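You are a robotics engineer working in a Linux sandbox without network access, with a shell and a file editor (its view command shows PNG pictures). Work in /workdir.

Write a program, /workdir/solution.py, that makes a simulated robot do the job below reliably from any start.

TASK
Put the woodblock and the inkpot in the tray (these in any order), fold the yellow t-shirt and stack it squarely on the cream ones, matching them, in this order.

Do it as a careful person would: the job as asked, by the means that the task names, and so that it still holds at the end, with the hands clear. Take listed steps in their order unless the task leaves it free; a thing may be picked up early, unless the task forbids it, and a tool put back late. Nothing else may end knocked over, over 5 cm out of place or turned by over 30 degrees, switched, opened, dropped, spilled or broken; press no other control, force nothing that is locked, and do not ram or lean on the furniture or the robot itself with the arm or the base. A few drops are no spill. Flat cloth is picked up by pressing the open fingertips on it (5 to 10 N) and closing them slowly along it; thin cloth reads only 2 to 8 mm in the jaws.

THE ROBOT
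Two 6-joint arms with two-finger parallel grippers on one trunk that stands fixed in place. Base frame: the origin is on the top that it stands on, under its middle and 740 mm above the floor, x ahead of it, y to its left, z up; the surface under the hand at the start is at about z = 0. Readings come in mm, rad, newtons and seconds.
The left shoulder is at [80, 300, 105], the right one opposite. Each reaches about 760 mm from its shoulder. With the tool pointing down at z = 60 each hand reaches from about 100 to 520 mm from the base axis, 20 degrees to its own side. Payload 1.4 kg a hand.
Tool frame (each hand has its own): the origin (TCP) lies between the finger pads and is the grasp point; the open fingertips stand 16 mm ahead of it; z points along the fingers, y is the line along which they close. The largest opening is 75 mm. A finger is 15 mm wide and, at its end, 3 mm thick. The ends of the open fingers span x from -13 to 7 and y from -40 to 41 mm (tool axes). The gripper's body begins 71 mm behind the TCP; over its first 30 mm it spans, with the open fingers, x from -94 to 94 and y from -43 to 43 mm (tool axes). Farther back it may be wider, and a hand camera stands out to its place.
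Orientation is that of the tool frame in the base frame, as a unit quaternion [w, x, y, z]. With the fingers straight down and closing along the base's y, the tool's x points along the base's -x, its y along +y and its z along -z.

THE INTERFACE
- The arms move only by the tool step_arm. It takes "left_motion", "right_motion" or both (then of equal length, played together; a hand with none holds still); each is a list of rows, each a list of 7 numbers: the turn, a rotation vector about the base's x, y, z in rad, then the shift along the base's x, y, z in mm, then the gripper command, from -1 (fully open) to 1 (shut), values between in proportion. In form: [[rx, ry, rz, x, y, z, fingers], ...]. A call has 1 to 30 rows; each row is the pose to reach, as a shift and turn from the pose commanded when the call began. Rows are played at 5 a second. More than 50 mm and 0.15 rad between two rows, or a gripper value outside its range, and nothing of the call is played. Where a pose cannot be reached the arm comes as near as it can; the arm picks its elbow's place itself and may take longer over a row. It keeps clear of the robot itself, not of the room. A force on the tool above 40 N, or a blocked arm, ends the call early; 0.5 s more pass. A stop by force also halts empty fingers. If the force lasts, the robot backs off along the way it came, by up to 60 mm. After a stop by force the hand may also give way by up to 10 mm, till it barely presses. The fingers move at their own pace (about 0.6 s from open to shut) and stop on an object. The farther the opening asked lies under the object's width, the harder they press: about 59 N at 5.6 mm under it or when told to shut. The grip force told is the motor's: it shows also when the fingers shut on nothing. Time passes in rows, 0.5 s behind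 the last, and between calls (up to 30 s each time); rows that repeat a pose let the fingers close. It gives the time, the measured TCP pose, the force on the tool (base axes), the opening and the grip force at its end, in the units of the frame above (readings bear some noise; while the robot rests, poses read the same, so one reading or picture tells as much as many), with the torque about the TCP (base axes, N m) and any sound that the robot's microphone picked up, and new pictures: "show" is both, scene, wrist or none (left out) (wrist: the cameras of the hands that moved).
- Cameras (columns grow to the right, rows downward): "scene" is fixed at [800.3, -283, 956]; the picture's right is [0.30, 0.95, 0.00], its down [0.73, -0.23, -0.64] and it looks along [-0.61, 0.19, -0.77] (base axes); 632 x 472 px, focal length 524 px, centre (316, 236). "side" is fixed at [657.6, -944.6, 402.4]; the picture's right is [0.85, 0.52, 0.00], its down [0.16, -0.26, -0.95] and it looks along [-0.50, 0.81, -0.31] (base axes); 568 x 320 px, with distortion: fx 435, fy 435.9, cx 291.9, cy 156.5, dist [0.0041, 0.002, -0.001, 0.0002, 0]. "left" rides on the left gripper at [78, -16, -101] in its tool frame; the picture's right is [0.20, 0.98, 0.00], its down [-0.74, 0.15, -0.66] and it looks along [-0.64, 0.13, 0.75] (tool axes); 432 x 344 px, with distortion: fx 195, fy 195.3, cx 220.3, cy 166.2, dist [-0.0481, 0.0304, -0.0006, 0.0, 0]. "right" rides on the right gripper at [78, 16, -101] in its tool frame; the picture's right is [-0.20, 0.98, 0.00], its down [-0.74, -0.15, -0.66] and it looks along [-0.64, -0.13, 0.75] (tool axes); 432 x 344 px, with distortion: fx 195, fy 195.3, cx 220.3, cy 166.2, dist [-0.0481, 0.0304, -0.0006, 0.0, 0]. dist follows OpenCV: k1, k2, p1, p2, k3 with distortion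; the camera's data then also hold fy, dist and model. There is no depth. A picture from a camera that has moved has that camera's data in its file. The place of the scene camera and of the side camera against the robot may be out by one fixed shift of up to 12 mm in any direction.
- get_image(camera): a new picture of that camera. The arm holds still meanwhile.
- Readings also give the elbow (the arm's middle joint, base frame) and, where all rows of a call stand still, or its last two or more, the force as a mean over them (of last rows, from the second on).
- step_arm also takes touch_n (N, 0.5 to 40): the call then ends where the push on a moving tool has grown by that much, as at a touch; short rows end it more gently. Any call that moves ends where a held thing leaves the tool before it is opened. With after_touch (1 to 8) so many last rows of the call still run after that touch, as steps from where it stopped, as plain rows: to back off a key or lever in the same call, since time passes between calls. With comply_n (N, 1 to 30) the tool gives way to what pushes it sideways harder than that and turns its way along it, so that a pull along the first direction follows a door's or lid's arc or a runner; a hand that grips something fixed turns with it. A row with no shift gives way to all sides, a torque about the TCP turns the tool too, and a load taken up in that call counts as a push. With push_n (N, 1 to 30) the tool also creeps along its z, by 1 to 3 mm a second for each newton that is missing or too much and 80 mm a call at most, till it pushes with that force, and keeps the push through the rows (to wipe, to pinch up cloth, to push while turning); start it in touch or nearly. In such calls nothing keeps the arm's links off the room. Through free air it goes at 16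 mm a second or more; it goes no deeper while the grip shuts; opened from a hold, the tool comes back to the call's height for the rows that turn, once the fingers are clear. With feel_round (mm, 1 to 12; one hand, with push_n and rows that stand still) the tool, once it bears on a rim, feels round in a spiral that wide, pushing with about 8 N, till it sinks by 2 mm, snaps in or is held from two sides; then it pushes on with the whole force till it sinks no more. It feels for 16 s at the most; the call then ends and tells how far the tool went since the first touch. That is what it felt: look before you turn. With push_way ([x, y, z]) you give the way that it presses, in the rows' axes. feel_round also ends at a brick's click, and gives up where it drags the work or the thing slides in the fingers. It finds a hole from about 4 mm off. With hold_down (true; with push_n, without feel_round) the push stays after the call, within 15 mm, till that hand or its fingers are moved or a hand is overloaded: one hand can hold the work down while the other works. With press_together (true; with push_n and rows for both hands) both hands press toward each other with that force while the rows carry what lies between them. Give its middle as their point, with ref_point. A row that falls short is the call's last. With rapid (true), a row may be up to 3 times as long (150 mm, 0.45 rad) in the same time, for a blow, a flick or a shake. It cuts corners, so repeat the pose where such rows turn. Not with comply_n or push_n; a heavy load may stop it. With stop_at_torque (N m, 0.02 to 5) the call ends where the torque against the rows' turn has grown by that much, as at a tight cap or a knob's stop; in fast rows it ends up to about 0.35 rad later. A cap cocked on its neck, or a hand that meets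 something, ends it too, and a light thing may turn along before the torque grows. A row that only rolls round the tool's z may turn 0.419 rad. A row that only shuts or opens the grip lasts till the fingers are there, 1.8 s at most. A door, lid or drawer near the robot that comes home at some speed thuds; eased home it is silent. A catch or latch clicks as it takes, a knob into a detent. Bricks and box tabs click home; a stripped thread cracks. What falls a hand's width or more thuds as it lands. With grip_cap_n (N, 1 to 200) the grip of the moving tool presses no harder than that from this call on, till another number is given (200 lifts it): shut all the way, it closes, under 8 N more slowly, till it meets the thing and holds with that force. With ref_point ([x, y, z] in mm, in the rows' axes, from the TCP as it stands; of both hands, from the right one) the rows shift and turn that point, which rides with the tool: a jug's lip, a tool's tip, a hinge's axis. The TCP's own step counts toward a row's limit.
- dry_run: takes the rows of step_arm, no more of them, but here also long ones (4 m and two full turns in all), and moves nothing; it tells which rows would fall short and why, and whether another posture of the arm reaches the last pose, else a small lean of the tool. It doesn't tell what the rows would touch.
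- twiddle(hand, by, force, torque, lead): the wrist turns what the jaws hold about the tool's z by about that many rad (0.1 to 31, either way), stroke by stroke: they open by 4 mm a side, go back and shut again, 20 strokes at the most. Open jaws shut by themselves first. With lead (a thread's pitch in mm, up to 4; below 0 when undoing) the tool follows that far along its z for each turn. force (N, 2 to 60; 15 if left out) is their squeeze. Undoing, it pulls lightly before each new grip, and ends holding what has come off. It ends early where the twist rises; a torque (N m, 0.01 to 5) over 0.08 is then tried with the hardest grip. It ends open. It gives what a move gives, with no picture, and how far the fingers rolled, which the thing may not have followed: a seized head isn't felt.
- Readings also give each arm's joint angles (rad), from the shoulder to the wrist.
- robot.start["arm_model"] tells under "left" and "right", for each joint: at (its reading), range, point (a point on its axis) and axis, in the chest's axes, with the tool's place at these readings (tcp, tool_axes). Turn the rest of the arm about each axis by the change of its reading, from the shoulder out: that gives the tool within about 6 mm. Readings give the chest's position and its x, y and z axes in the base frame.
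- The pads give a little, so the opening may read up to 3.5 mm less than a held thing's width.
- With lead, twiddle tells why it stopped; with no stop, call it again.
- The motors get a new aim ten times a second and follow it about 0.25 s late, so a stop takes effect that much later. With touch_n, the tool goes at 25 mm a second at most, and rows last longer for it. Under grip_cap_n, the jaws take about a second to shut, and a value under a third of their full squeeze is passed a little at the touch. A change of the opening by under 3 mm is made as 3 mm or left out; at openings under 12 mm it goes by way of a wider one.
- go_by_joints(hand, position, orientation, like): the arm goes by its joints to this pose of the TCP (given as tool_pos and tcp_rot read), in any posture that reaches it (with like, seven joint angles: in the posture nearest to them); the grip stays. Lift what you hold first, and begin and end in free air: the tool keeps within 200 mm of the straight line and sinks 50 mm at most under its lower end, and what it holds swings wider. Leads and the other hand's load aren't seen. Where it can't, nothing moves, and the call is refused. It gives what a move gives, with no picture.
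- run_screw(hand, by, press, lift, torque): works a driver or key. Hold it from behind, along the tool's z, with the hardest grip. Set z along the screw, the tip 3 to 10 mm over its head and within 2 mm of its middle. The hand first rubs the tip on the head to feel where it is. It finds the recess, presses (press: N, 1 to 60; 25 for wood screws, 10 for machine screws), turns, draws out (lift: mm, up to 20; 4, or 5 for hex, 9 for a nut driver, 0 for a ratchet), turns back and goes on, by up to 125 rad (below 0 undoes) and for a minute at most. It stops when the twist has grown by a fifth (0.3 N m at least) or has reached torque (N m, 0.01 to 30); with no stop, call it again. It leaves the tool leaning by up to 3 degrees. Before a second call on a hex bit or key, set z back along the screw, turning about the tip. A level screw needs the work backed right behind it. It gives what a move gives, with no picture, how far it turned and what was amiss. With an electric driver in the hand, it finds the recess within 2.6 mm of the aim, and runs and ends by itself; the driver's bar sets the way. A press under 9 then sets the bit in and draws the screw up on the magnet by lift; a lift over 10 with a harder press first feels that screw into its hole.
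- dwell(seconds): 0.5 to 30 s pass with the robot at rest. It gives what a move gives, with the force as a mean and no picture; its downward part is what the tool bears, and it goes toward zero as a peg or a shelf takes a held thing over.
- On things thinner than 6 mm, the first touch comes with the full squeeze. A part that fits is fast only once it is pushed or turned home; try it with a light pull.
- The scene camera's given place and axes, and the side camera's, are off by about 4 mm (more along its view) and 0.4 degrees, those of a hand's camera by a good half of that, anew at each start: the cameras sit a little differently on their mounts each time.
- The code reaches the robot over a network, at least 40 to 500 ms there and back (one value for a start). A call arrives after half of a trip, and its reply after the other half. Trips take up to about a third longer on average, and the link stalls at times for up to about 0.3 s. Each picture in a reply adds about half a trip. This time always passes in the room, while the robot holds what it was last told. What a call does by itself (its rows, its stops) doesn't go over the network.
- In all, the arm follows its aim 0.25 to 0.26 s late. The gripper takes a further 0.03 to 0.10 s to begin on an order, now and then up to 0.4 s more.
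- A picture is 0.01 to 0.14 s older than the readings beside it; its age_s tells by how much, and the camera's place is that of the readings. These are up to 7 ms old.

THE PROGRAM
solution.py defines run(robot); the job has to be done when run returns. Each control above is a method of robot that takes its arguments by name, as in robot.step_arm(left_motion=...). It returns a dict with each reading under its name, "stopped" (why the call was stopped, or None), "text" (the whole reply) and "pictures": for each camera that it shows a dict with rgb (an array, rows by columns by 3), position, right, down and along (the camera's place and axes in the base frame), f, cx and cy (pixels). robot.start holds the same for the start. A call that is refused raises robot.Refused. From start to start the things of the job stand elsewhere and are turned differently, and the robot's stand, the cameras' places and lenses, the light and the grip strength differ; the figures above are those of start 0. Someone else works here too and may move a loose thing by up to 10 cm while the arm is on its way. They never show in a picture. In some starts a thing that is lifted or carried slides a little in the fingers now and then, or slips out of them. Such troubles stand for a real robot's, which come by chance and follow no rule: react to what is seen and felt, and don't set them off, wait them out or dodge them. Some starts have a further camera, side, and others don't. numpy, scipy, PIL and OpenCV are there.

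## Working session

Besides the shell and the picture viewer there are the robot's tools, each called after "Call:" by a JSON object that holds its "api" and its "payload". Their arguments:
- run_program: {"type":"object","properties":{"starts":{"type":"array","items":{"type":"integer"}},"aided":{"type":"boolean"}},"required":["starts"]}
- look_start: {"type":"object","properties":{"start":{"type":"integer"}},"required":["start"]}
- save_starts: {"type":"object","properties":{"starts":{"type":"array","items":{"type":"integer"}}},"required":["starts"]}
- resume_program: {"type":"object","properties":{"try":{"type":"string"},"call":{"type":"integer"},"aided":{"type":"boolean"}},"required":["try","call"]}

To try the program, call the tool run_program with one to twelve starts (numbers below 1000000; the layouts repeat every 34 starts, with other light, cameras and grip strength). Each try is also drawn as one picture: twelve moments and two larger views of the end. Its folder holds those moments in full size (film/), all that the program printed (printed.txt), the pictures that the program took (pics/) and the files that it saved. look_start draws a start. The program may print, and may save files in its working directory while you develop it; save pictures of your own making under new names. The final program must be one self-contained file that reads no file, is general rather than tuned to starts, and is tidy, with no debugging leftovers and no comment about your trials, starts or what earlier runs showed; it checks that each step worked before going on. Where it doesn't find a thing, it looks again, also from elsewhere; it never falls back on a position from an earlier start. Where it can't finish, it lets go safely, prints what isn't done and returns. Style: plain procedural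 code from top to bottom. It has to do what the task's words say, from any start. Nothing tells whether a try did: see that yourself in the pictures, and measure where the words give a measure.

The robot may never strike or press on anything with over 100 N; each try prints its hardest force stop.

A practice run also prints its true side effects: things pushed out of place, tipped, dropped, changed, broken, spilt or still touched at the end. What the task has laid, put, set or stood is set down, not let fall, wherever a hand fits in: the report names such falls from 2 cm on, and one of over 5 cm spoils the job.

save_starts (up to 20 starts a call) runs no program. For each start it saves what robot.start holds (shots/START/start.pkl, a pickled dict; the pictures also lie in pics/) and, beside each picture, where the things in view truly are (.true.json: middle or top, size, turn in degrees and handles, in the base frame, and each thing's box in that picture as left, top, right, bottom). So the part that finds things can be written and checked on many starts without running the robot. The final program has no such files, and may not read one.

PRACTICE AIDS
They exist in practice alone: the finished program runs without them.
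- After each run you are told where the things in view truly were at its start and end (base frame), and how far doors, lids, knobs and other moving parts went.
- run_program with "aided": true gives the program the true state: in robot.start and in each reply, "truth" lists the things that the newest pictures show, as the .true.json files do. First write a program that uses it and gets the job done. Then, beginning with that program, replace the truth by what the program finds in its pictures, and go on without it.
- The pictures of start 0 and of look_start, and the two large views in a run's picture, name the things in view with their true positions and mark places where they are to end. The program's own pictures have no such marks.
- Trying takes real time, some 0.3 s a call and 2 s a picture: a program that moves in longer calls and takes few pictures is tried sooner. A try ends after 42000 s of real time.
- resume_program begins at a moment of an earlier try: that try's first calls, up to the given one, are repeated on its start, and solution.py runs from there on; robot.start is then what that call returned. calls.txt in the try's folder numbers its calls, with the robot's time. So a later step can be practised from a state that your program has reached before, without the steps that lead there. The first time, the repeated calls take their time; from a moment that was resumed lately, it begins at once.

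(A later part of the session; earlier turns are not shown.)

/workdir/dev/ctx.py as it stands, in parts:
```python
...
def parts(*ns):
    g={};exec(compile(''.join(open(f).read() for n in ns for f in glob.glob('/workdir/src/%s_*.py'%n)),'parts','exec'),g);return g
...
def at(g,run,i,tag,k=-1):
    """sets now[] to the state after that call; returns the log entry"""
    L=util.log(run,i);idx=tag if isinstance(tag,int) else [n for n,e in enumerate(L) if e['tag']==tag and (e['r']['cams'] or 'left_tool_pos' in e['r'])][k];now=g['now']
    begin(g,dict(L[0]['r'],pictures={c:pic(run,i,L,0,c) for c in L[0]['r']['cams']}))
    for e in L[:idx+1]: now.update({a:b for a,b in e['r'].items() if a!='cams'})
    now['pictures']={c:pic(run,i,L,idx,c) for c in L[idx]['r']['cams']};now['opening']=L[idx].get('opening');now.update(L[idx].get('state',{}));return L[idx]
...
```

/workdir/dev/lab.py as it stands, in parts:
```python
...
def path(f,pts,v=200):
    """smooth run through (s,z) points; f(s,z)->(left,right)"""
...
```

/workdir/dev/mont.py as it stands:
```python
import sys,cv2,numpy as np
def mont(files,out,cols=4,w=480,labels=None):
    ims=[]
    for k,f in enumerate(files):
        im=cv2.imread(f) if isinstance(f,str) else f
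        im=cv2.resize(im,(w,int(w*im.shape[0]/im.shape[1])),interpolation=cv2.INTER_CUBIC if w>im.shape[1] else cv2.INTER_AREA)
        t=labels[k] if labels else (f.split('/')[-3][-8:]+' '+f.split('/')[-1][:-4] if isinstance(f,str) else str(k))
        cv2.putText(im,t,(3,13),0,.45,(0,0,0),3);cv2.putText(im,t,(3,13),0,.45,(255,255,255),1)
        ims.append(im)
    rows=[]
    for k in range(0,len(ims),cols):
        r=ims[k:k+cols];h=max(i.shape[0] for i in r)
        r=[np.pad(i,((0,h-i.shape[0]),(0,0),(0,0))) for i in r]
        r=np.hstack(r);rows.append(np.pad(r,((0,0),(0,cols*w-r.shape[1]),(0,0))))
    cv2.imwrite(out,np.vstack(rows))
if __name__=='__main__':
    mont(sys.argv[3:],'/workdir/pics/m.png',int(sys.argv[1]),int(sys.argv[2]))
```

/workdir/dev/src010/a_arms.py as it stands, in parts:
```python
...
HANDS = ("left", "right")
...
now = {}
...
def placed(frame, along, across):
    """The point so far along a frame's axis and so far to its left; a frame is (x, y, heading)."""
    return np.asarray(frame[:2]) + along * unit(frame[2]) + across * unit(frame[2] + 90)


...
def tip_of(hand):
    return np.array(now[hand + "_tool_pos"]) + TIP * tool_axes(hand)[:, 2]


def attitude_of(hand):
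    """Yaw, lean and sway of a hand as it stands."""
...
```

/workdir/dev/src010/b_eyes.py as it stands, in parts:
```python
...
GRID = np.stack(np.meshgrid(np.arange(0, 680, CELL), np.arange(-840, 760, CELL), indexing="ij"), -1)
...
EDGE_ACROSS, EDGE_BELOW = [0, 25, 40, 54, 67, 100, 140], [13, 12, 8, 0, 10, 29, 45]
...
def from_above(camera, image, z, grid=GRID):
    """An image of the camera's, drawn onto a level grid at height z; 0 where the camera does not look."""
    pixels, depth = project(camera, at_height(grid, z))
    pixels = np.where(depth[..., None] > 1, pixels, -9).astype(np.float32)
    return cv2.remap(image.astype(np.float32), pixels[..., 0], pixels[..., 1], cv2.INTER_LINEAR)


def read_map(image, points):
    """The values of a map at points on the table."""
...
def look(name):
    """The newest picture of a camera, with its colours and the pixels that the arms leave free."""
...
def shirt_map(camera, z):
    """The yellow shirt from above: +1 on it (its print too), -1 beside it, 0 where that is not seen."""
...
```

```bash
cd /workdir; cat src/e_shirt.py; cat dev/var.py dev/piles.py dev/spy.py
```

```text
# ---------------------------------------------------------------- the shirt

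# From the shirt's middle: where it is held to fold it, where to lay it out anew, and the lines of the side folds.
SHOULDER, BESIDE_NECK, FOLD_LINE = 102.0, 70.0, 95.0
# From the collar of the halved shirt: its hem and its fold; and how far from its ends the hands take it.
HEM, LENGTH, FROM_END = 45.0, 225.0, {"left": 27.0, "right": 79.0}
SHIFT, SPEED, JAWS = 45.0, 200, 60.0
END, FAR, TOUCH, TWIST = 70, 116, 32, 16


def see_shirt(frame, length, width, z):
    """A map of the shirt, which is expected within this rectangle."""
    now["overview"] = clear_view(frame, length, width, z)
    shirt = shirt_map(now["overview"], z)
    if not (shirt > 0).any():
        raise Trouble("the shirt is nowhere to be seen")
    return shirt


def drag_out(pile):
    """Drags the heap by its sleeve toward the left arm, which draws the collar and the shoulders out."""
    heap = GRID[shirt_map(now["overview"], 20) > 0]
    middle = heap.mean(0) if len(heap) > 1000 else (260, pile[1] - 560)
    cuff = end_of(see_shirt((*middle, 0), 300, 340, 3), 108, 32)
    yaw = min(40, radial("right", cuff) + 105)
    leans = hover({"right": cuff}, {"right": [(yaw, 0)]}, 0, {"right": 34})
    closer = end_of(shirt_map(look("right"), 3), 108, 32, cuff)
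    cuff = cuff if closer is None else closer
    pinch({"right": cuff}, 0, leans, (1.5, 9), 8, {"right": [-8 * unit(108)] * 2})
    # A heap near the robot is drawn outward too, so that the right hand finds room at its shoulder.
    outward = max(270 - cuff[0], 0)
    goal = np.array([320 + outward / 4, max(min(placed(pile, -63, -155)[1], max(cuff[1] + 310, -60)), -80)])
    on_pile = in_frame(pile, goal)[1] > -150
    first = cuff + 60 * unit(95 if cuff[0] > 230 or cuff[1] > -300 else 50)
    second = (335 + 0.7 * outward, max(first[1] + 30, goal[1] - 150))
    end = (*goal, 16 + PILE_TOP * on_pile)
    leans = best_grips({"right": grip_options("right", end, [(yaw, 0)])})[2]
    carry({"right": [(*cuff, 134), (*first, 134), (*second, 134), (*(goal + [outward / 5, -40]), 128), end],
           "left": [here("left"), here("left"), (290, max(goal[1] + 280, 220), 170, 0)]}, 250, leans=leans)
    let_go(["right"], 40)
    now["collar"] = np.array([*(goal - [120, 200]), -12]), 0.0


def shoulder_point(shirt, collar, across):
    """A point just inside the shirt's upper edge, so far from its middle, and the heading from the edge inward."""
    inward = collar[2] - np.sign(across) * 25
    point = placed(collar, np.interp(abs(across), EDGE_ACROSS, EDGE_BELOW), across) + 6 * unit(inward)
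    return inside_edge(shirt, point, inward, 6), inward


def side_places(length, side):
    """Where the hands pinch the halved shirt, from its collar: on the line of one side fold."""
    return {"left": (length - FROM_END["left"], side * FOLD_LINE), "right": (FROM_END["right"], side * FOLD_LINE)}


def plan_halving(pile):
    """Where the halved shirt's collar is to lie and how high, and on which side it is then easiest to pinch."""
    places = [(*placed(pile, -LENGTH / 2 - 12, -side * shift), pile[2], PILE_TOP, side, (SHIFT - shift) / 50)
              for side in (-1, 1) for shift in (SHIFT, SHIFT - 20)]
    places += [(235, min(pile[1] - 300, -30 - 50 * side), 3, 0.0, side, 1) for side in (-1, 1)]
    options = []
    for *frame, z, side, cost in places:
        for hand, place in side_places(LENGTH, side).items():
            point = placed(frame, *place)
            easiest = grip_options(hand, (*point, z), yaws_for(hand, point, frame[2] + 90, 15))[0]
            cost += easiest[0] + (max(easiest[2] - 15, 0) / 15) ** 2
        cost += 5 * (side > 0 and reach_across(pile, -35, PILE_TOP) < END + 35)
        options.append((cost, side, z, *frame))
    _, side, z, *frame = min(options)
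    now.setdefault("notes", []).append(("target", frame, z, side))
    return np.array(frame), z, side


def take_shoulders(half, target, target_z):
    """Pinches both shoulders so far from the shirt's middle, with yaws that also serve for laying it down at target."""
    place, z = now["collar"]
    shirt = see_shirt((*placed(place, 70, 0), place[2]), 240, 4.5 * half, z + 4)
    misfit, collar = find_collar(shirt, place, np.array([60, 60, 35] if z == 0 else [30, 30, 12]), 1.25 * half)
    now.setdefault("notes", []).append(("collar1", misfit, collar, place))
    if misfit > 6:
        raise Trouble("the collar is not to be seen")
    now["collar"] = collar, z
    sides = dict(zip(HANDS, (half, -half)))
    points, yaws, nudges = {}, {}, {}
    for hand, across in sides.items():
        points[hand], inward = shoulder_point(shirt, collar, across)
        end = (*placed(target, *in_frame(collar, points[hand])), target_z)
        yaws[hand] = [(yaw, cost + grip_options(hand, end, [(yaw + target[2] - collar[2], 0)])[0][0])
                      for yaw, cost in yaws_for(hand, points[hand], inward, 25)]
        nudges[hand] = (6 * unit(inward), 10 * unit(heading_of(collar[:2] - points[hand])) - 4 * unit(inward))
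    leans = hover(points, yaws, z, dict.fromkeys(HANDS, 28))
    for hand, across in sides.items():
        shirt = shirt_map(look(hand), z + 4 + z / 6) * (np.linalg.norm(GRID - tip_of(hand)[:2], axis=-1) < 125)
        misfit, closer = find_collar(shirt, collar, np.array([25, 25, 6]), 1.1 * half)
        now.setdefault("notes", []).append(("collar2", misfit, in_frame(collar, closer)))
        points[hand] = shoulder_point(shirt, closer if misfit < 3.5 else collar, across)[0]
    pinch(points, z, leans, (1.8, 3.6), 8, nudges)


def lay_down(target, z, hem, turn):
    """Hangs the shirt from its shoulders and lays it down with its collar at target, its lower part under its chest.

    The hem touches down at hem from the collar, and the hands go on as far as turn before they come back.
    """
    line = tip_of("left") - tip_of("right")
    half = np.linalg.norm(line[:2]) / 2 + 4
    below = np.interp(half - 4, EDGE_ACROSS, EDGE_BELOW) + 5
    top = z + 48 - below
    yaws = {hand: here(hand)[3] + target[2] + 90 - heading_of(line) for hand in HANDS}
    places = {"left": (0, half), "right": (0, -half)}
    hang = together(target, places, yaws, [(hem + 5, 0, top + 405)])
    rise = {hand: [(*tip_of(hand)[:2], tip_of(hand)[2] + 90), (370, tip_of(hand)[1], 400), (370, hang[hand][0][1], top + 420)]
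            for hand in HANDS}
    carry({hand: rise[hand] + hang[hand] for hand in HANDS}, 300, wait=3, show="scene")
    carry(together(target, places, yaws, [(hem + 20, 0, top + 362), (turn, 0, top + 175)]), SPEED, wait=1)
    back = together(target, places, yaws, [(turn - 10, 0, top + 169), (below + 18, 0, z + 28)])
    leans = best_grips({hand: grip_options(hand, back[hand][-1][:3], [(yaws[hand], 0)]) for hand in HANDS})[2]
    carry(back, SPEED, leans=leans)
    carry(together(target, places, yaws, [(below, 0, z + 8)]), 100, leans=leans)
    line = (*(tip_of("left") + tip_of("right"))[:2] / 2, heading_of(tip_of("left") - tip_of("right")) - 90)
    now["collar"] = np.array([*placed(line, -below, 0), line[2]]), z
    let_go(HANDS, 34)


def take_side(side):
    """Pinches the halved shirt through all its layers on the line of one side fold. Returns the frame of its middle."""
    collar, z = now["collar"]
    shirt = see_shirt((*placed(collar, LENGTH / 2, 0), collar[2]), 280, 360, z + 10)
    lengths = [300 - edge_along(shirt, placed(collar, 300, side * across), collar[2] + 180, 160) for across in (0, 60, 90)]
    length = np.nanmedian(lengths + [LENGTH])
    now.setdefault("notes", []).append(("lengths", lengths, collar))
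    ends = []
    for hand, inward, inset, least, wish in (("left", collar[2] + 180, 27, 3.0, 0), ("right", collar[2], 52, 3.8, 18)):
        point = placed(collar, *side_places(length, side)[hand]) + now["aside"][hand] * unit(collar[2] + 90)
        leans = hover({hand: point}, {hand: yaws_for(hand, point, collar[2] + 90, 15)}, z, {hand: JAWS}, wish)
        closer = inside_edge(shirt_map(look(hand), z + 10), point, inward, inset)
        now.setdefault("notes", []).append(("aim", hand, in_frame(collar, point), in_frame(collar, closer)))
        point += 0.8 * (closer - point)
        pinch({hand: point}, z, leans, (least, 12), 10, {hand: [12 * unit(inward)] * 2})
        ends.append(in_frame(collar, point - FROM_END[hand] * unit(inward))[0])
    return np.array([*placed(collar, np.mean(ends), 0), collar[2]])


def fold_sides(middle, side, pile):
    """Hangs the halved shirt from the line of one side fold and lays it on the pile, both sides under its middle."""
    z = now["collar"][1]
    yaws = {hand: here(hand)[3] + pile[2] - middle[2] for hand in HANDS}
    held = {hand: in_frame(middle, tip_of(hand)) for hand in HANDS}
    ways = together(middle, held, yaws, [(0, -20 * side, z + 100), (0, -50 * side, z + 300)])
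    for hand, taut, late in (("left", 5, TWIST), ("right", -5, 0)):
        # The end without the sleeve touches down later, so its hand stays behind the other.
        for across, height in ((TOUCH + 15 + late, 345), (TOUCH + late, 295), (late / 2 - FAR, 162), (late / 2 + 5 - FAR, 154),
                               (END - 10, 28), (END, 12)):
            across = min(side * across + now["aside"][hand], reach_across(pile, held["right"][0], PILE_TOP + height) + 3 * late)
            ways[hand].append((*placed(pile, held[hand][0] + taut, across), PILE_TOP + height, yaws[hand]))
    # The hand whose fingers would point away from the shirt's middle ends upright; the other one makes room.
    upright = "left" if side < 0 else "right"
    cost, _, leans = best_grips({upright: grip_options(upright, ways[upright][-1][:3], [(yaws[upright], 0)])})
    leans = leans if cost < 1.5 else {}
    carry({hand: ways[hand][:3] for hand in HANDS}, 250, wait=5, show="scene")
    carry({hand: ways[hand][3:5] for hand in HANDS}, SPEED, wait=1)
    carry({hand: ways[hand][5:7] for hand in HANDS}, SPEED, leans=leans)
    carry({hand: ways[hand][7:] for hand in HANDS}, 100, leans=leans)
    now["collar"] = np.array([*placed(pile, -LENGTH / 2, 0), pile[2]]), PILE_TOP
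    let_go(HANDS, 24)


def reach_across(frame, along, z):
    """How far to the left of a frame's axis the right hand reaches at this height."""
    base = in_frame(frame, BASE["right"])
    return base[1] + np.sqrt((20 + np.sqrt(752 ** 2 - (z - 105) ** 2)) ** 2 - (along - base[0]) ** 2)


def pat(pile):
    """Presses the loops of the folds flat, all round the stack."""
    spots = [placed(pile, *spot) for spot in ((-50, 68), (20, 68), (84, 68), (84, 0), (84, -68), (20, -68), (-50, -68))]
    for hand in HANDS:
        mine = [spot for spot in spots if (hand == "left") == (np.linalg.norm(spot - BASE["left"][:2]) < 530)]
        if mine:
            hover({hand: mine[0]}, {hand: [(radial(hand, mine[0]), 0)]}, PILE_TOP + 30, {hand: 30})
            move({hand: [(*spot, PILE_TOP + height, radial(hand, spot)) for spot in mine for height in (66, 8, 8, 8, 66, 66)]}, 350)


def flaws(pile):
    """What the scene camera shows to be wrong with the folded shirt's outline, in words; empty if it is neat."""
    shirt = np.minimum(see_shirt(pile, 330, 300, PILE_TOP + 6), shirt_map(now["overview"], PILE_TOP + 20))
    points = in_frame(pile, GRID[shirt > 0])
    if len(points) < 2000:
        return ["it is not on the pile"]
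    low, high = np.percentile(points, [0.1, 99.9], axis=0)
    size = np.array([PILE_LENGTH, PILE_WIDTH])
    fill = len(points) * CELL ** 2 / np.prod(high - low)
    now.setdefault("notes", []).append(("outline", low, high, fill * 100))
    checks = {"its size is not that of the pile": abs(high - low - size).max() > 28,
              "its edges are not those of the pile": max(abs(low + size / 2).max(), abs(high - size / 2).max()) > 27,
              "it is not square": fill < 0.78}
    return [words for words, wrong in checks.items() if wrong]


def put_down(pile):
    """Lowers whatever the hands still hold onto what lies below, and lets go."""
    hands = [hand for hand in HANDS if now["opening"][hand] == 0]
    if hands:
        on_board = any(abs(in_frame(pile, tip_of(hand))[1]) < 130 for hand in hands)
        move({hand: [(*tip_of(hand)[:2], min(tip_of(hand)[2], 15 + PILE_TOP * on_board))] for hand in hands}, 150)
        let_go(hands, 60)


def fold_shirt(pile):
    """Folds the shirt in half and then on both sides. What does not come out neat is laid out and folded anew."""
    target, z, side = plan_halving(pile)
    shift = sight_pile(pile, side)
    pile, target = pile + shift, target + shift
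    drag_out(pile)
    beside = np.array([200, max(pile[1] - 290, -280), -12])
    for attempt in range(ATTEMPTS):
        try:
            if attempt:
                take_shoulders(BESIDE_NECK, beside, 0.0)
                lay_down(beside, 0.0, 150, 210)
            take_shoulders(SHOULDER, target, z)
            lay_down(target, z, HEM, LENGTH + 40)
            fold_sides(take_side(side), side, pile)
            pat(pile)
            wrong = flaws(pile)
        except Trouble as trouble:
            put_down(pile)
            wrong = [str(trouble)]
        if not wrong:
            return
        print(f"The shirt is not neat yet: {', '.join(wrong)}.")
    raise Trouble("the shirt does not come out neat")


def sight_pile(pile, side):
    """Each hand looks at the pile's corner where it will lay the shirt. Returns how far the scene camera is out."""
    errors = {}
    for hand, along in (("left", 80), ("right", -60)):
        point = placed(pile, along, side * 62)
        yaws = yaws_for(hand, point, pile[2] + 90, 15)
        if grip_options(hand, (*point, PILE_TOP + 18), yaws)[0][0] < 2:
            hover({hand: point}, {hand: yaws}, PILE_TOP - 18, {hand: 75})
            error = in_frame(pile, pile_beside(hand, pile))
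            now.setdefault("notes", []).append(("sight", hand, error, pile))
            errors |= {hand: error} if np.linalg.norm(error) < 42 else {}
    mean = 0.9 * np.mean(list(errors.values()) or [[0, 0]], 0)
    now["aside"] = {hand: 0.9 * errors[hand][1] - mean[1] if hand in errors else 0.0 for hand in HANDS}
    now["scene shift"] = np.append(placed(pile, *mean) - pile[:2], 0)
    return now["scene shift"]


ATTEMPTS = 3
def before(spy):
    global ATTEMPTS
    VAR['k']=layout();ATTEMPTS=2;VAR['force']=VAR['k'] in(2,15,12)
_pat=pat;_flaws=flaws
def pat(pile):
    now['robot'].get_image(camera='scene');side_look();report('laid');_pat(pile)
def flaws(pile):
    w=_flaws(pile);side_look();report('end');views(pile)
    if VAR.pop('force',0): return w+['forced']
    return w
PILES=[(359,42),(431,231),(401,40),(430,-12),(412,34),(415,97),(362,-27),(394,28),(453,308),(339,78),(421,364),(409,147),(366,27),(382,62),(368,34),(388,93),(370,-19),(353,-2),(373,79),(410,190),(364,-21),(342,5),(389,-15),(433,110),(404,100),(398,7),(387,58),(371,-3),(378,4),(463,376),(370,-3),(356,91),(407,36),(402,20)]
def truepile(): b=TRUTH['cream1'];return np.array([*b['centre'][:2],b['yaw']%180-90])
def layout(): c=TRUTH['cream1']['centre'] if 'cream1' in TRUTH else (0,0);return int(np.argmin([np.hypot(*np.subtract(p,c[:2])) for p in PILES]))
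def report(t):
    y=TRUTH['yellow t-shirt'];c=in_frame(truepile(),y['corners']);note(t,c.min(0),c.max(0),in_frame(truepile(),y['neck']),y['top_z']-48)
def views(pile):
    move({'right':swing('right',(300,-330,170),0,50)},600)
    for a,b in((40,-40),(-70,40)):
        p=placed(pile,a,b);move({'left':swing('left',(*p,170),0,75)},500,show='wrist')


# ---------------------------------------------------------------- practice logger
import pickle,time,os,sys
LOG=[];TRUTH={};TAG=['start'];VAR={}
class Spy:
    def __init__(s,robot): s.r=robot;s.Refused=robot.Refused;s.start=s.keep(robot.start,None)
    def keep(s,r,args):
        for x in r.get('truth') or []:
            n=x['name']
            if n=='tray' and 'top' in x: n='traytop'
            if n.startswith('folded'): n='cream%d'%(x['centre'][2]>30)
            TRUTH[n]=x
        q={k:v for k,v in r.items() if k!='pictures'};q['cams']={c:{k:v for k,v in p.items() if k!='rgb'} for c,p in (r.get('pictures') or {}).items()}
        if LOG: LOG[-1]['notes']=now.pop('notes',[])+now.pop('fits',[])
        LOG.append(dict(tag=TAG[0],args=args,r=q,wall=time.time(),strain=now.pop('strain',None),opening=dict(now.get('opening',{})),state={k:now[k] for k in('scene shift',) if k in now}))
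        with open('log.pkl','wb') as f: pickle.dump(LOG,f)
        if r.get('stopped') or 'out of reach' in r.get('text',''): print('STOP',TAG[0],r.get('stopped'),[l[:120] for l in r['text'].split('\n') if 'out of reach' in l])
        r={k:v for k,v in r.items() if k!='truth'};r.setdefault('pictures',{});return r
    def name(s):
        f=sys._getframe(2);ns=[]
        while f and f.f_code.co_name!='run': ns.append(f.f_code.co_name);f=f.f_back
        ns=[n for n in ns[::-1] if n not in('move','play','fold_shirt','main','side_look')];TAG[0]='.'.join(ns[:1]+ns[1:][-1:])
    def step_arm(s,**k):
        s.name();r=s.keep(s.r.step_arm(**k),k)
        if k.get('show')=='scene' and not any(now['opening'].values()) and 'side' in s.start['pictures'] and VAR.get('side',1): s.keep(s.r.get_image(camera='side'),{})
        return r
    def get_image(s,**k): s.name();return s.keep(s.r.get_image(**k),k)
def note(*a): now.setdefault('notes',[]).append(a)
def say(*a): note(*a);print(*[np.round(x,1) if isinstance(x,(float,np.ndarray,np.floating)) else x for x in a])
def side_look():
    if 'side' in now['robot'].start['pictures']: now['robot'].get_image(camera='side')
main=run
def run(robot):
    spy=Spy(robot)
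    try:
        if 'before' in globals(): before(spy)
        main(spy)
        if 'after' in globals(): after()
    except Exception as e:
        import traceback;print('TROUBLE',repr(e)[:200],[t.lineno for t in traceback.extract_tb(e.__traceback__)])
    LOG[-1]['notes']=now.pop('notes',[])+now.pop('fits',[])
    with open('log.pkl','wb') as f: pickle.dump(LOG,f)
```

```bash
cd /workdir; cat dev/t9.py; cat dev/wr.py; cat dev/notes.py; cat dev/util.py; ls runs runs/010*
```

```text
"""wrist views at the shoulder hover, with the scene's collar (red) and a local fit (blue)"""
import sys;sys.path.insert(0,'/workdir/dev')
from ctx import *
g=parts('a','b','c','e');globals().update({k:v for k,v in g.items() if k[0]!='_'});run=int(sys.argv[1]);ims=[];labs=[]
np.set_printoptions(precision=0,suppress=True,linewidth=200,legacy='1.25')
for i in map(int,sys.argv[2:]):
    L=util.log(run,i);N={n[0]:n[1:] for e in L for n in e.get('notes',[])};col=N['collar1'][1]
    at(g,run,i,'take_shoulders.hover')
    for h in HANDS:
        c=look(h);sh=shirt_map(c,4);t=tip_of(h)
        loc=sh*(np.linalg.norm(GRID-t[:2],axis=-1)<125)
        m,f=find_collar(loc,col,np.array([30,30,8]))
        st=np.arange(-130,130.,260/320);G=t[:2]+np.stack(np.meshgrid(st,st,indexing='ij'),-1)
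        im=from_above(c,c['rgb'][...,::-1],4,G).astype(np.uint8)
        for fr,cc in((col,(0,0,255)),(f,(255,0,0))):
            a=np.arange(-140,141,4.);P=np.array([placed(fr,np.interp(abs(v),EDGE_ACROSS,EDGE_BELOW),v) for v in a])
            cv2.polylines(im,[(((P-t[:2])[:,::-1]+130)*320/260).astype(np.int32)],False,cc,1)
        cv2.circle(im,(160,160),3,(255,0,255),-1)
        ims.append(im);labs.append('%d %s %s %.1f'%(i,h[0],in_frame(col,f).round(),m))
mont(ims,'/workdir/pics/m.png',6,320,labs)
"""wr.py run tag:cam:k,... ids : raw pictures"""
import sys;sys.path.insert(0,'/workdir/dev')
from ctx import *
import os
run=int(sys.argv[1]);specs=[s.split(':') for s in sys.argv[2].split(',')];ims=[];labs=[]
for i in map(int,sys.argv[3:]):
    L=util.log(run,i)
    for tag,cam,k in specs:
        idx=[n for n,e in enumerate(L) if e['tag']==tag and cam in e['r']['cams']]
        try: n=idx[int(k)];ims.append(pic(run,i,L,n,cam)['rgb'][...,::-1].copy());labs.append('%d %d %s %s'%(i,n,tag[-14:],cam))
        except IndexError: ims.append(np.zeros((344,432,3),np.uint8));labs.append('')
mont(ims,'/workdir/pics/m.png',int(os.environ.get('C',len(specs))),int(os.environ.get('W',432)),labs)
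"""notes.py run kinds ids"""
import sys;sys.path.insert(0,'/workdir/dev')
from ctx import *
np.set_printoptions(precision=0,suppress=True,linewidth=200,legacy='1.25')
def f(x):
    if isinstance(x,dict): return ' '.join(k[0]+'%.1f'%v for k,v in x.items())
    if isinstance(x,(float,np.floating)): return '%.1f'%x
    if isinstance(x,(list,tuple,np.ndarray)): return '['+' '.join(f(v) if isinstance(v,(list,tuple)) else '%.0f'%v for v in x)+']'
    return str(x)
for i in map(int,sys.argv[3:]):
    L=util.log(int(sys.argv[1]),i);print(i,f(pose(util.things(i)['cream1'])),' | '.join(n[0]+' '+' '.join(map(f,n[1:])) for e in L for n in e.get('notes',[]) if n[0] in sys.argv[2].split()))
import pickle,json,numpy as np,cv2
def proj(p,P):
    d=np.asarray(P,float)-np.array(p['position']);x=d@p['right'];y=d@p['down'];z=d@p['along']
    x,y=x/z,y/z
    if p.get('dist') is not None:
        k1,k2,p1,p2,k3=p['dist'];r=x*x+y*y;s=1+k1*r+k2*r*r+k3*r**3
        x,y=x*s+2*p1*x*y+p2*(r+2*x*x),y*s+p1*(r+2*y*y)+2*p2*x*y
    return np.stack([p['f']*x+p['cx'],p.get('fy',p['f'])*y+p['cy']],-1)
def start(i): return pickle.load(open(f'/workdir/shots/{i%34}/start.pkl','rb'))
def things(i):
    T={}
    for c in ['side','left','right','scene']:
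        for x in json.load(open(f'/workdir/shots/{i%34}/pics/000_{c}.true.json'))['things']:
            n=x['name']
            if n=='tray' and 'top' in x: n='traytop'
            if n.startswith('folded'): n='cream%d'%(x['centre'][2]>30)
            T[n]=x
    return T
def load(f):
    p=json.load(open(f[:-4]+'.json'));p['rgb']=cv2.imread(f)[...,::-1].copy()
    for k in ('position','right','down','along'):p[k]=np.array(p[k])
    return p
import glob
def topview(p,x0=0,x1=620,y0=-800,y1=200,z=3,s=1.):
    X,Y=np.meshgrid(np.arange(x0,x1,s),np.arange(y0,y1,s),indexing='ij')
    uv=proj(p,np.stack([X,Y,z+0*X],-1)).astype(np.float32)
    return cv2.remap(p['rgb'][...,::-1].copy(),uv[...,0],uv[...,1],cv2.INTER_CUBIC)
def log(run,i): return pickle.load(open(f'/workdir/runs/{run:03d}_start{i}/log.pkl','rb'))
def pics(run,i,tag,cam):
    """files of the pictures that camera took in calls with this tag"""
    L=log(run,i);fs=sorted(glob.glob(f'/workdir/runs/{run:03d}_start{i}/pics/*_{cam}.png'))
    tags=[e['tag'] for e in L if cam in e['r']['cams']]
    return [f for f,t in zip(fs,tags) if t==tag]
def yel(e): return ([x for x in e['r'].get('truth') or [] if x['name'].startswith('yel')] or [None])[0]
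def crop(p,P,mm,n=480):
    u=proj(p,P);s=np.dot(np.array(P)-p['position'],p['along'])/p['f'];k=n/(mm/s)
    return cv2.warpAffine(p['rgb'][...,::-1].copy(),np.array([[k,0,n/2-k*u[0]],[0,k,n/2-k*u[1]]]),(n,n),flags=cv2.INTER_CUBIC)
runs:
003_start8
004_start0
004_start1
004_start10
004_start15
004_start17
004_start19
004_start22
004_start24
004_start28
004_start29
004_start6
004_start8
005_start0
005_start1
005_start11
005_start13
005_start15
005_start17
005_start19
005_start22
005_start28
005_start3
005_start6
005_start8
006_start1
006_start13
006_start15
006_start17
006_start18
006_start19
006_start24
006_start25
006_start26
006_start3
006_start6
006_start9
007_start34
007_start35
007_start37
007_start39
007_start42
007_start43
007_start45
007_start47
007_start53
007_start56
007_start58
007_start60
008_start68
008_start71
008_start73
008_start74
008_start77
008_start79
008_start81
008_start85
008_start87
008_start90
008_start92
008_start94
009_start103
009_start104
009_start106
009_start109
009_start112
009_start114
009_start116
009_start117
009_start118
009_start120
009_start122
009_start123
010_start137
010_start138
010_start140
010_start143
010_start144
010_start148
010_start150
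010_start151
010_start152
010_start154
010_start156
010_start157

runs/010_start137:
calls.txt
film
film.png
log.pkl
pics
printed.txt
solution.py

runs/010_start138:
calls.txt
film
film.png
log.pkl
pics
printed.txt
solution.py

runs/010_start140:
calls.txt
film
film.png
log.pkl
pics
printed.txt
solution.py

runs/010_start143:
calls.txt
film
film.png
log.pkl
pics
printed.txt
solution.py

runs/010_start144:
calls.txt
film
film.png
log.pkl
pics
printed.txt
solution.py

runs/010_start148:
calls.txt
film
film.png
log.pkl
pics
printed.txt
solution.py

runs/010_start150:
calls.txt
film
film.png
log.pkl
pics
printed.txt
solution.py

runs/010_start151:
calls.txt
film
film.png
log.pkl
pics
printed.txt
solution.py

runs/010_start152:
calls.txt
film
film.png
log.pkl
pics
printed.txt
solution.py

runs/010_start154:
calls.txt
film
film.png
log.pkl
pics
printed.txt
solution.py

runs/010_start156:
calls.txt
film
film.png
log.pkl
pics
printed.txt
solution.py

runs/010_start157:
calls.txt
film
film.png
log.pkl
pics
printed.txt
solution.py
```

```bash
cd /workdir; cat dev/ctx.py; python3 dev/notes.py 10 "held collar1 collar2" 137 138 140 143 144 148 150 151 152 154 156 157
```

```text
"""the program's functions, with the readings of a logged call"""
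import sys;sys.path.insert(0,'/workdir/dev');import util,numpy as np,cv2,glob
from mont import mont
def prog(f='/workdir/solution.py'):
    g={};exec(compile(open(f).read(),f,'exec'),g);return g
def parts(*ns):
    g={};exec(compile(''.join(open(f).read() for n in ns for f in glob.glob('/workdir/src/%s_*.py'%n)),'parts','exec'),g);return g
def begin(g,s):
    now=g['now'];now.clear();now.update(s);now['opening']={'left':75.,'right':75.};now['scene']=s['pictures']['scene']
    if 'table_hues' in g: now['table']={c:g['table_hues'](s['pictures'][c]) for c in('scene','left','right')};now['scene shift']=np.zeros(3)
def pic(run,i,L,n,cam):
    fs=sorted(glob.glob(f'/workdir/runs/{run:03d}_start{i}/pics/*_{cam}.png'));k=sum(cam in e['r']['cams'] for e in L[:n])
    return dict(L[n]['r']['cams'][cam],rgb=cv2.imread(fs[k])[...,::-1].copy())
def at(g,run,i,tag,k=-1):
    """sets now[] to the state after that call; returns the log entry"""
    L=util.log(run,i);idx=tag if isinstance(tag,int) else [n for n,e in enumerate(L) if e['tag']==tag and (e['r']['cams'] or 'left_tool_pos' in e['r'])][k];now=g['now']
    begin(g,dict(L[0]['r'],pictures={c:pic(run,i,L,0,c) for c in L[0]['r']['cams']}))
    for e in L[:idx+1]: now.update({a:b for a,b in e['r'].items() if a!='cams'})
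    now['pictures']={c:pic(run,i,L,idx,c) for c in L[idx]['r']['cams']};now['opening']=L[idx].get('opening');now.update(L[idx].get('state',{}));return L[idx]
def pose(x,k=90): return np.array([*x['centre'][:2],x['yaw']%180-k])
137 [431 231 -18] held r2.5 | collar1 0.9 [224 -115 -1] [200 -112 -12] | collar2 2.5 [-10 -7] | collar2 2.2 [5 -1] | held l2.1 r2.3 | held l7.1 | held r8.0
138 [401 40 0] held r3.1 | collar1 2.4 [195 -227 -24] [227 -280 -12] | collar2 3.2 [-26 -7] | collar2 2.0 [2 -3] | held l0.0 r2.3 | held l0.0 | held l0.0 | collar1 1.2 [193 -224 -23] [195 -227 -24] | collar2 2.8 [19 -11] | collar2 1.1 [1 -6] | held l1.9 r2.5 | collar1 3.4 [185 -233 -13] [204 -243 -15] | collar2 3.1 [-19 -11] | collar2 1.9 [8 -5] | held l0.0 r1.9 | held l0.0 | held l0.0
140 [412 34 -2] held r2.4 | collar1 1.7 [188 -260 -8] [205 -280 -12] | collar2 2.0 [2 2] | collar2 2.3 [-6 16] | held l2.2 r2.4 | held l6.2 | held r3.6 | held r3.6 | held r7.2
143 [394 28 -1] held r1.7 | collar1 1.1 [216 -253 -25] [231 -280 -12] | collar2 2.5 [19 -8] | collar2 2.4 [12 -14] | held l2.6 r2.3 | held l13.9 | held l8.1 | held r8.1
144 [453 308 0] held r2.4 | collar1 2.0 [181 -48 -15] [205 -52 -12] | collar2 2.0 [9 -2] | collar2 3.1 [-24 9] | held l1.9 r0.0 | held r0.0 | held r0.0 | collar1 0.6 [185 -43 -18] [181 -48 -15] | collar2 1.4 [9 -2] | collar2 2.0 [-2 24] | held l1.7 r1.7 | held l1.4 r2.2 | held l1.7 | collar1 2.9 [183 6 -4] [205 16 -12] | collar2 2.6 [10 -19] | collar2 3.3 [-3 13] | held l2.2 r0.0 | held r1.9 | held l6.7 | held r7.7
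148 [366 27 2] held r2.9 | collar1 1.0 [204 -239 -22] [221 -280 -12] | collar2 3.1 [4 -17] | collar2 2.3 [0 7] | held l2.0 r2.2 | held l7.1 | held r7.1 | collar1 3.2 [253 28 -10] [249 18 3] | collar2 2.7 [-6 -20] | collar2 2.1 [-8 17] | held l2.0 r3.8 | held r2.8 | collar1 3.5 [209 -267 -11] [206 -267 -18] | collar2 3.4 [-2 -11] | collar2 2.8 [-1 11] | held l0.0 r2.1 | held l0.0 | held l0.0
150 [368 34 -12] held r2.5 | collar1 1.7 [198 -224 -22] [228 -280 -12] | collar2 1.9 [7 -24] | collar2 2.3 [15 6] | held l1.9 r2.4 | held l13.3 | held l8.8 | held r4.4
151 [388 93 14] held r2.4 | collar1 1.5 [201 -269 -5] [200 -275 -12] | collar2 2.1 [10 -1] | collar2 2.1 [8 -0] | held l2.0 r2.0 | held l7.5 | held r8.2 | collar1 4.0 [256 40 18] [270 62 15] | collar2 2.6 [13 11] | collar2 3.2 [7 -25] | held l0.0 r0.0 | held l0.0 r0.0 | held l0.0 r0.0
152 [370 -19 -5] held r2.4 | collar1 2.1 [199 -243 -18] [219 -280 -12] | collar2 2.2 [14 13] | collar2 2.2 [10 1] | held l2.2 r2.2 | held l8.8 | held r8.6
154 [373 79 9] held r2.2 | collar1 0.9 [208 -273 -6] [200 -280 -12] | collar2 2.3 [3 -12] | collar2 2.3 [4 4] | held l1.8 r2.2 | held l8.8 | held r6.9 | collar1 1.6 [262 61 13] [258 56 10] | collar2 2.4 [10 -8] | collar2 1.1 [5 -6] | held l1.8 r2.2 | collar1 2.2 [200 -217 -8] [204 -215 -14] | collar2 2.4 [0 -22] | collar2 2.7 [1 5] | held l2.6 r1.8 | held l5.6 | held r5.4
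156 [364 -21 -2] held r2.8 | collar1 0.8 [208 -245 -16] [218 -280 -12] | collar2 2.8 [-19 20] | collar2 2.5 [-10 10] | held l0.0 r2.5 | held l0.0 | held l0.0 | collar1 2.1 [209 -251 -12] [208 -245 -16] | collar2 2.3 [-10 -3] | collar2 1.9 [-13 16] | held l2.5 r2.5 | collar1 3.3 [196 -279 -11] [207 -284 -16] | collar2 3.7 [-4 -14] | collar2 2.4 [-7 12] | held l0.0 r2.2 | held l0.0 | held l0.0
157 [342 5 7] held r3.2 | collar1 1.3 [239 -218 -30] [240 -280 -12] | collar2 2.9 [6 -9] | collar2 2.4 [-4 4] | held l2.6 r2.2 | held l6.6 | held r8.6
```

```bash
cd /workdir; cat > dev/t14.py <<'EOF'
"""shoulder pinches: wrist views from above (hover, aim, after), with the point pinched"""
import sys;sys.path.insert(0,'/workdir/dev')
from ctx import *
g=parts('a','b','c','e');globals().update({k:v for k,v in g.items() if k[0]!='_'});run=int(sys.argv[1]);ims=[];labs=[]
np.set_printoptions(precision=0,suppress=True,linewidth=200,legacy='1.25')
for spec in sys.argv[2:]:
    i,h,k=spec.split(':');i=int(i);k=int(k);h={'l':'left','r':'right'}[h]
    L=util.log(run,i);idx=[n for n,e in enumerate(L) if e['tag']=='take_shoulders.hover'][k]
    n=idx;seq=[idx]
    while n+1<len(L) and L[n+1]['tag'].startswith('take_shoulders') and len(seq)<3:
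        n+=1
        if h in L[n]['r']['cams']: seq.append(n)
    at(g,run,i,seq[1]);aim=tip_of(h)
    for n in seq:
        at(g,run,i,n);c=look(h);t=tip_of(h)
        if n==seq[0]:
            st=np.arange(-130,130.,260/344);G=t[:2]+np.stack(np.meshgrid(st,st,indexing='ij'),-1)
            im=from_above(c,c['rgb'][...,::-1],4,G).astype(np.uint8)
            cv2.circle(im,tuple((((aim[:2]-t[:2])[::-1]+130)*344/260).astype(int)),3,(255,0,255),-1);cv2.circle(im,(172,172),3,(255,0,0),-1)
            ims.append(im);labs.append('%d %s top %s'%(i,h[0],np.round(attitude_of(h))))
        ims.append(c['rgb'][...,::-1].copy());labs.append('%d %s z%.0f w%.1f'%(n,L[n]['tag'][15:],t[2],now[h+'_grip_width']))
mont(ims,'/workdir/pics/m.png',4,400,labs)
EOF
python3 dev/t14.py 10 138:l:0 138:l:2 156:l:0 156:l:2 148:l:2; cat dev/mont.py
```

```text
import sys,cv2,numpy as np
def mont(files,out,cols=4,w=480,labels=None):
    ims=[]
    for k,f in enumerate(files):
        im=cv2.imread(f) if isinstance(f,str) else f
        im=cv2.resize(im,(w,int(w*im.shape[0]/im.shape[1])),interpolation=cv2.INTER_CUBIC if w>im.shape[1] else cv2.INTER_AREA)
        t=labels[k] if labels else (f.split('/')[-3][-8:]+' '+f.split('/')[-1][:-4] if isinstance(f,str) else str(k))
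        cv2.putText(im,t,(3,13),0,.45,(0,0,0),3);cv2.putText(im,t,(3,13),0,.45,(255,255,255),1)
        ims.append(im)
    rows=[]
    for k in range(0,len(ims),cols):
        r=ims[k:k+cols];h=max(i.shape[0] for i in r)
        r=[np.pad(i,((0,h-i.shape[0]),(0,0),(0,0))) for i in r]
        r=np.hstack(r);rows.append(np.pad(r,((0,0),(0,cols*w-r.shape[1]),(0,0))))
    cv2.imwrite(out,np.vstack(rows))
if __name__=='__main__':
    mont(sys.argv[3:],'/workdir/pics/m.png',int(sys.argv[1]),int(sys.argv[2]))
```

View /workdir/pics/m.png

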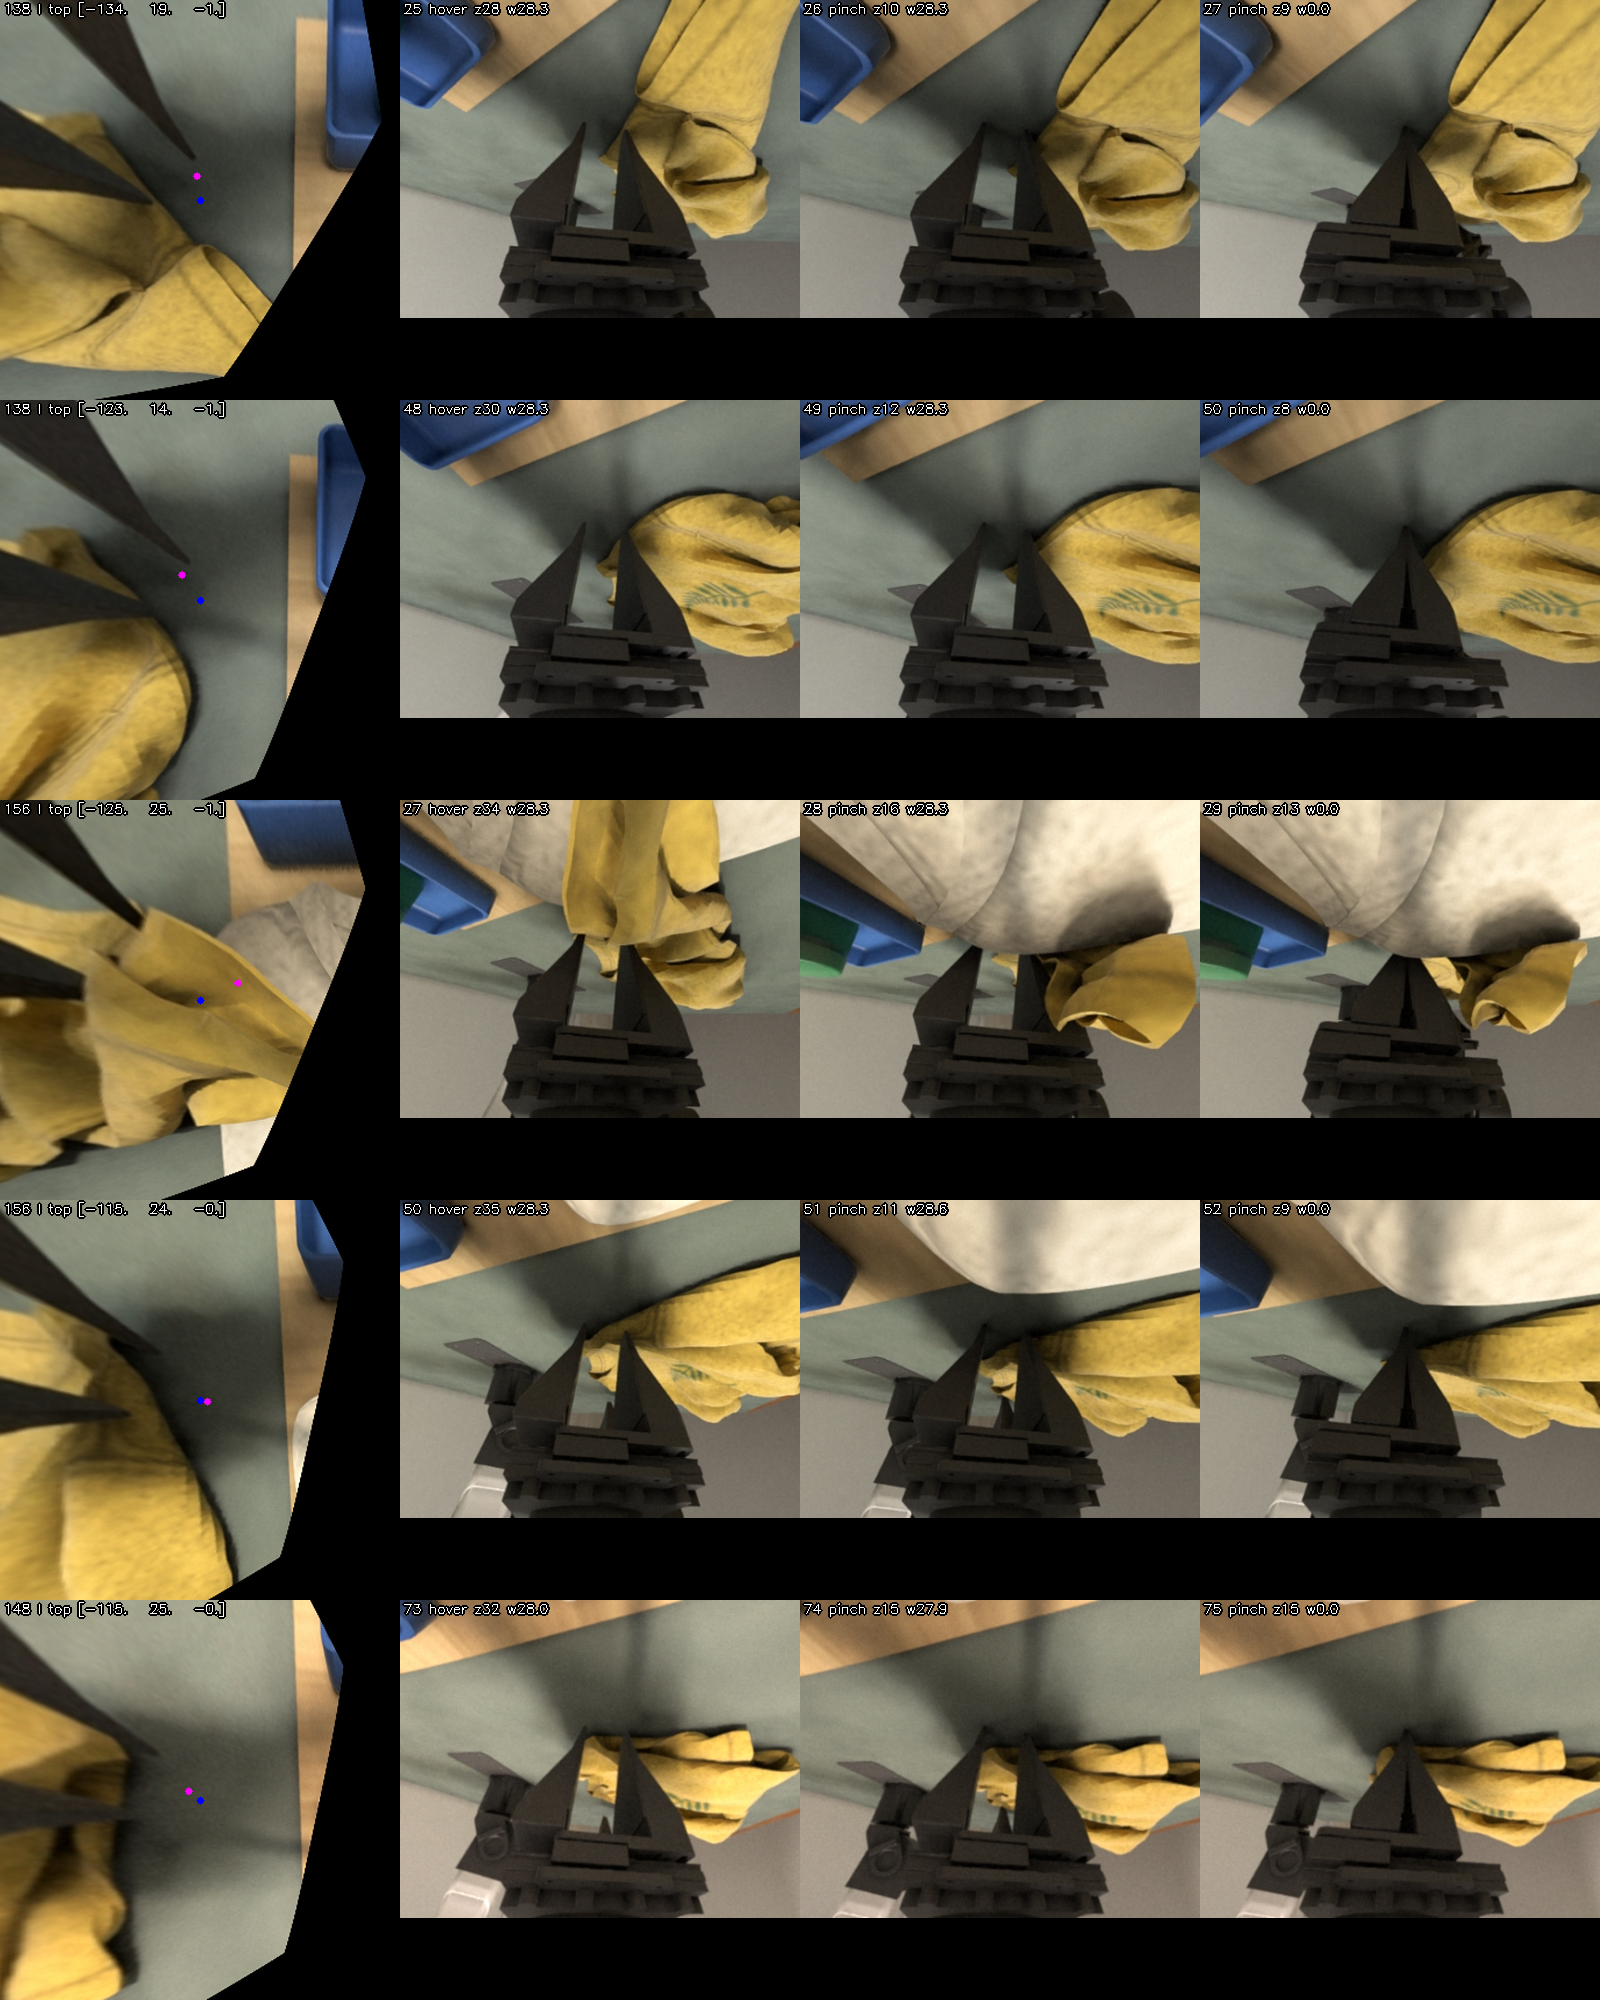

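```bash
cd /workdir; cat > dev/t9.py <<'EOF'
"""shoulders: scene from above with its collar fit (red), wrist views with local fits (blue), aims (magenta). specs id:k"""
import sys;sys.path.insert(0,'/workdir/dev')
from ctx import *
g=parts('a','b','c','e');globals().update({k:v for k,v in g.items() if k[0]!='_'});run=int(sys.argv[1]);ims=[];labs=[]
np.set_printoptions(precision=0,suppress=True,linewidth=200,legacy='1.25')
N=400
def top(c,t,R,z,sh=None):
    st=np.arange(N)*2*R/N-R;G=t[:2]+np.stack(np.meshgrid(st,st,indexing='ij'),-1)
    im=from_above(c,c['rgb'][...,::-1],z,G).astype(np.uint8)
    if sh is not None:
        v=read_map(sh,G);im[abs(v)<.05]//=2
        cv2.drawContours(im,cv2.findContours((v>0).astype(np.uint8),cv2.RETR_LIST,cv2.CHAIN_APPROX_NONE)[0],-1,(0,255,0),1)
    return im,lambda P:(((np.asarray(P)[...,:2]-t[:2])[...,::-1]+R)*N/2/R).astype(np.int32)
def line(im,px,fr,cc):
    a=np.arange(-140,141,4.);cv2.polylines(im,[px(np.array([placed(fr,np.interp(abs(v),EDGE_ACROSS,EDGE_BELOW),v) for v in a]))],False,cc,1)
    for v in(-102,-54,54,102): cv2.circle(im,tuple(px(placed(fr,np.interp(abs(v),EDGE_ACROSS,EDGE_BELOW),v))),2,cc,-1)
if __name__=='__main__':
  for spec in sys.argv[2:]:
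    i,k=map(int,(spec+':0').split(':')[:2]);L=util.log(run,i)
    idx=[n for n,e in enumerate(L) if e['tag']=='take_shoulders.hover'][k]
    c1=[n for e in L[:idx] for n in e.get('notes',[]) if n[0]=='collar1'][-1];col=c1[2];c2=[n for n in L[idx]['notes'] if n[0]=='collar2']
    at(g,run,i,idx+1);aims={h:tip_of(h) for h in HANDS}
    at(g,run,i,max(n for n in range(idx) if 'scene' in L[n]['r']['cams']));c=look('scene');z=4 if aims['left'][2]<40 else 60
    im,px=top(c,placed(col,90,0),220,z);line(im,px,col,(0,0,255))
    for h in HANDS: cv2.circle(im,tuple(px(aims[h])),3,(255,0,255),-1)
    ims.append(im);labs.append('%d scene %.1f %s'%(i,c1[1],now['scene shift'][:2]))
    at(g,run,i,idx)
    for h,n2 in zip(HANDS,c2):
        c=look(h);t=tip_of(h);sh=shirt_map(c,z)*(np.linalg.norm(GRID-t[:2],axis=-1)<125)
        im,px=top(c,t,130,z,sh);line(im,px,col,(0,0,255));line(im,px,(*placed(col,*n2[2]),col[2]),(255,0,0));cv2.circle(im,tuple(px(aims[h])),3,(255,0,255),-1)
        ims.append(im);labs.append('%d %s %s %.1f'%(i,h[0],n2[2].round(),n2[1]))
  mont(ims,'/workdir/pics/m.png',int(__import__('os').environ.get('C',3)),N,labs)
EOF
python3 dev/t9.py 10 138:0 138:2 156:0 144:0 148:2
```

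```text
(no output)
```

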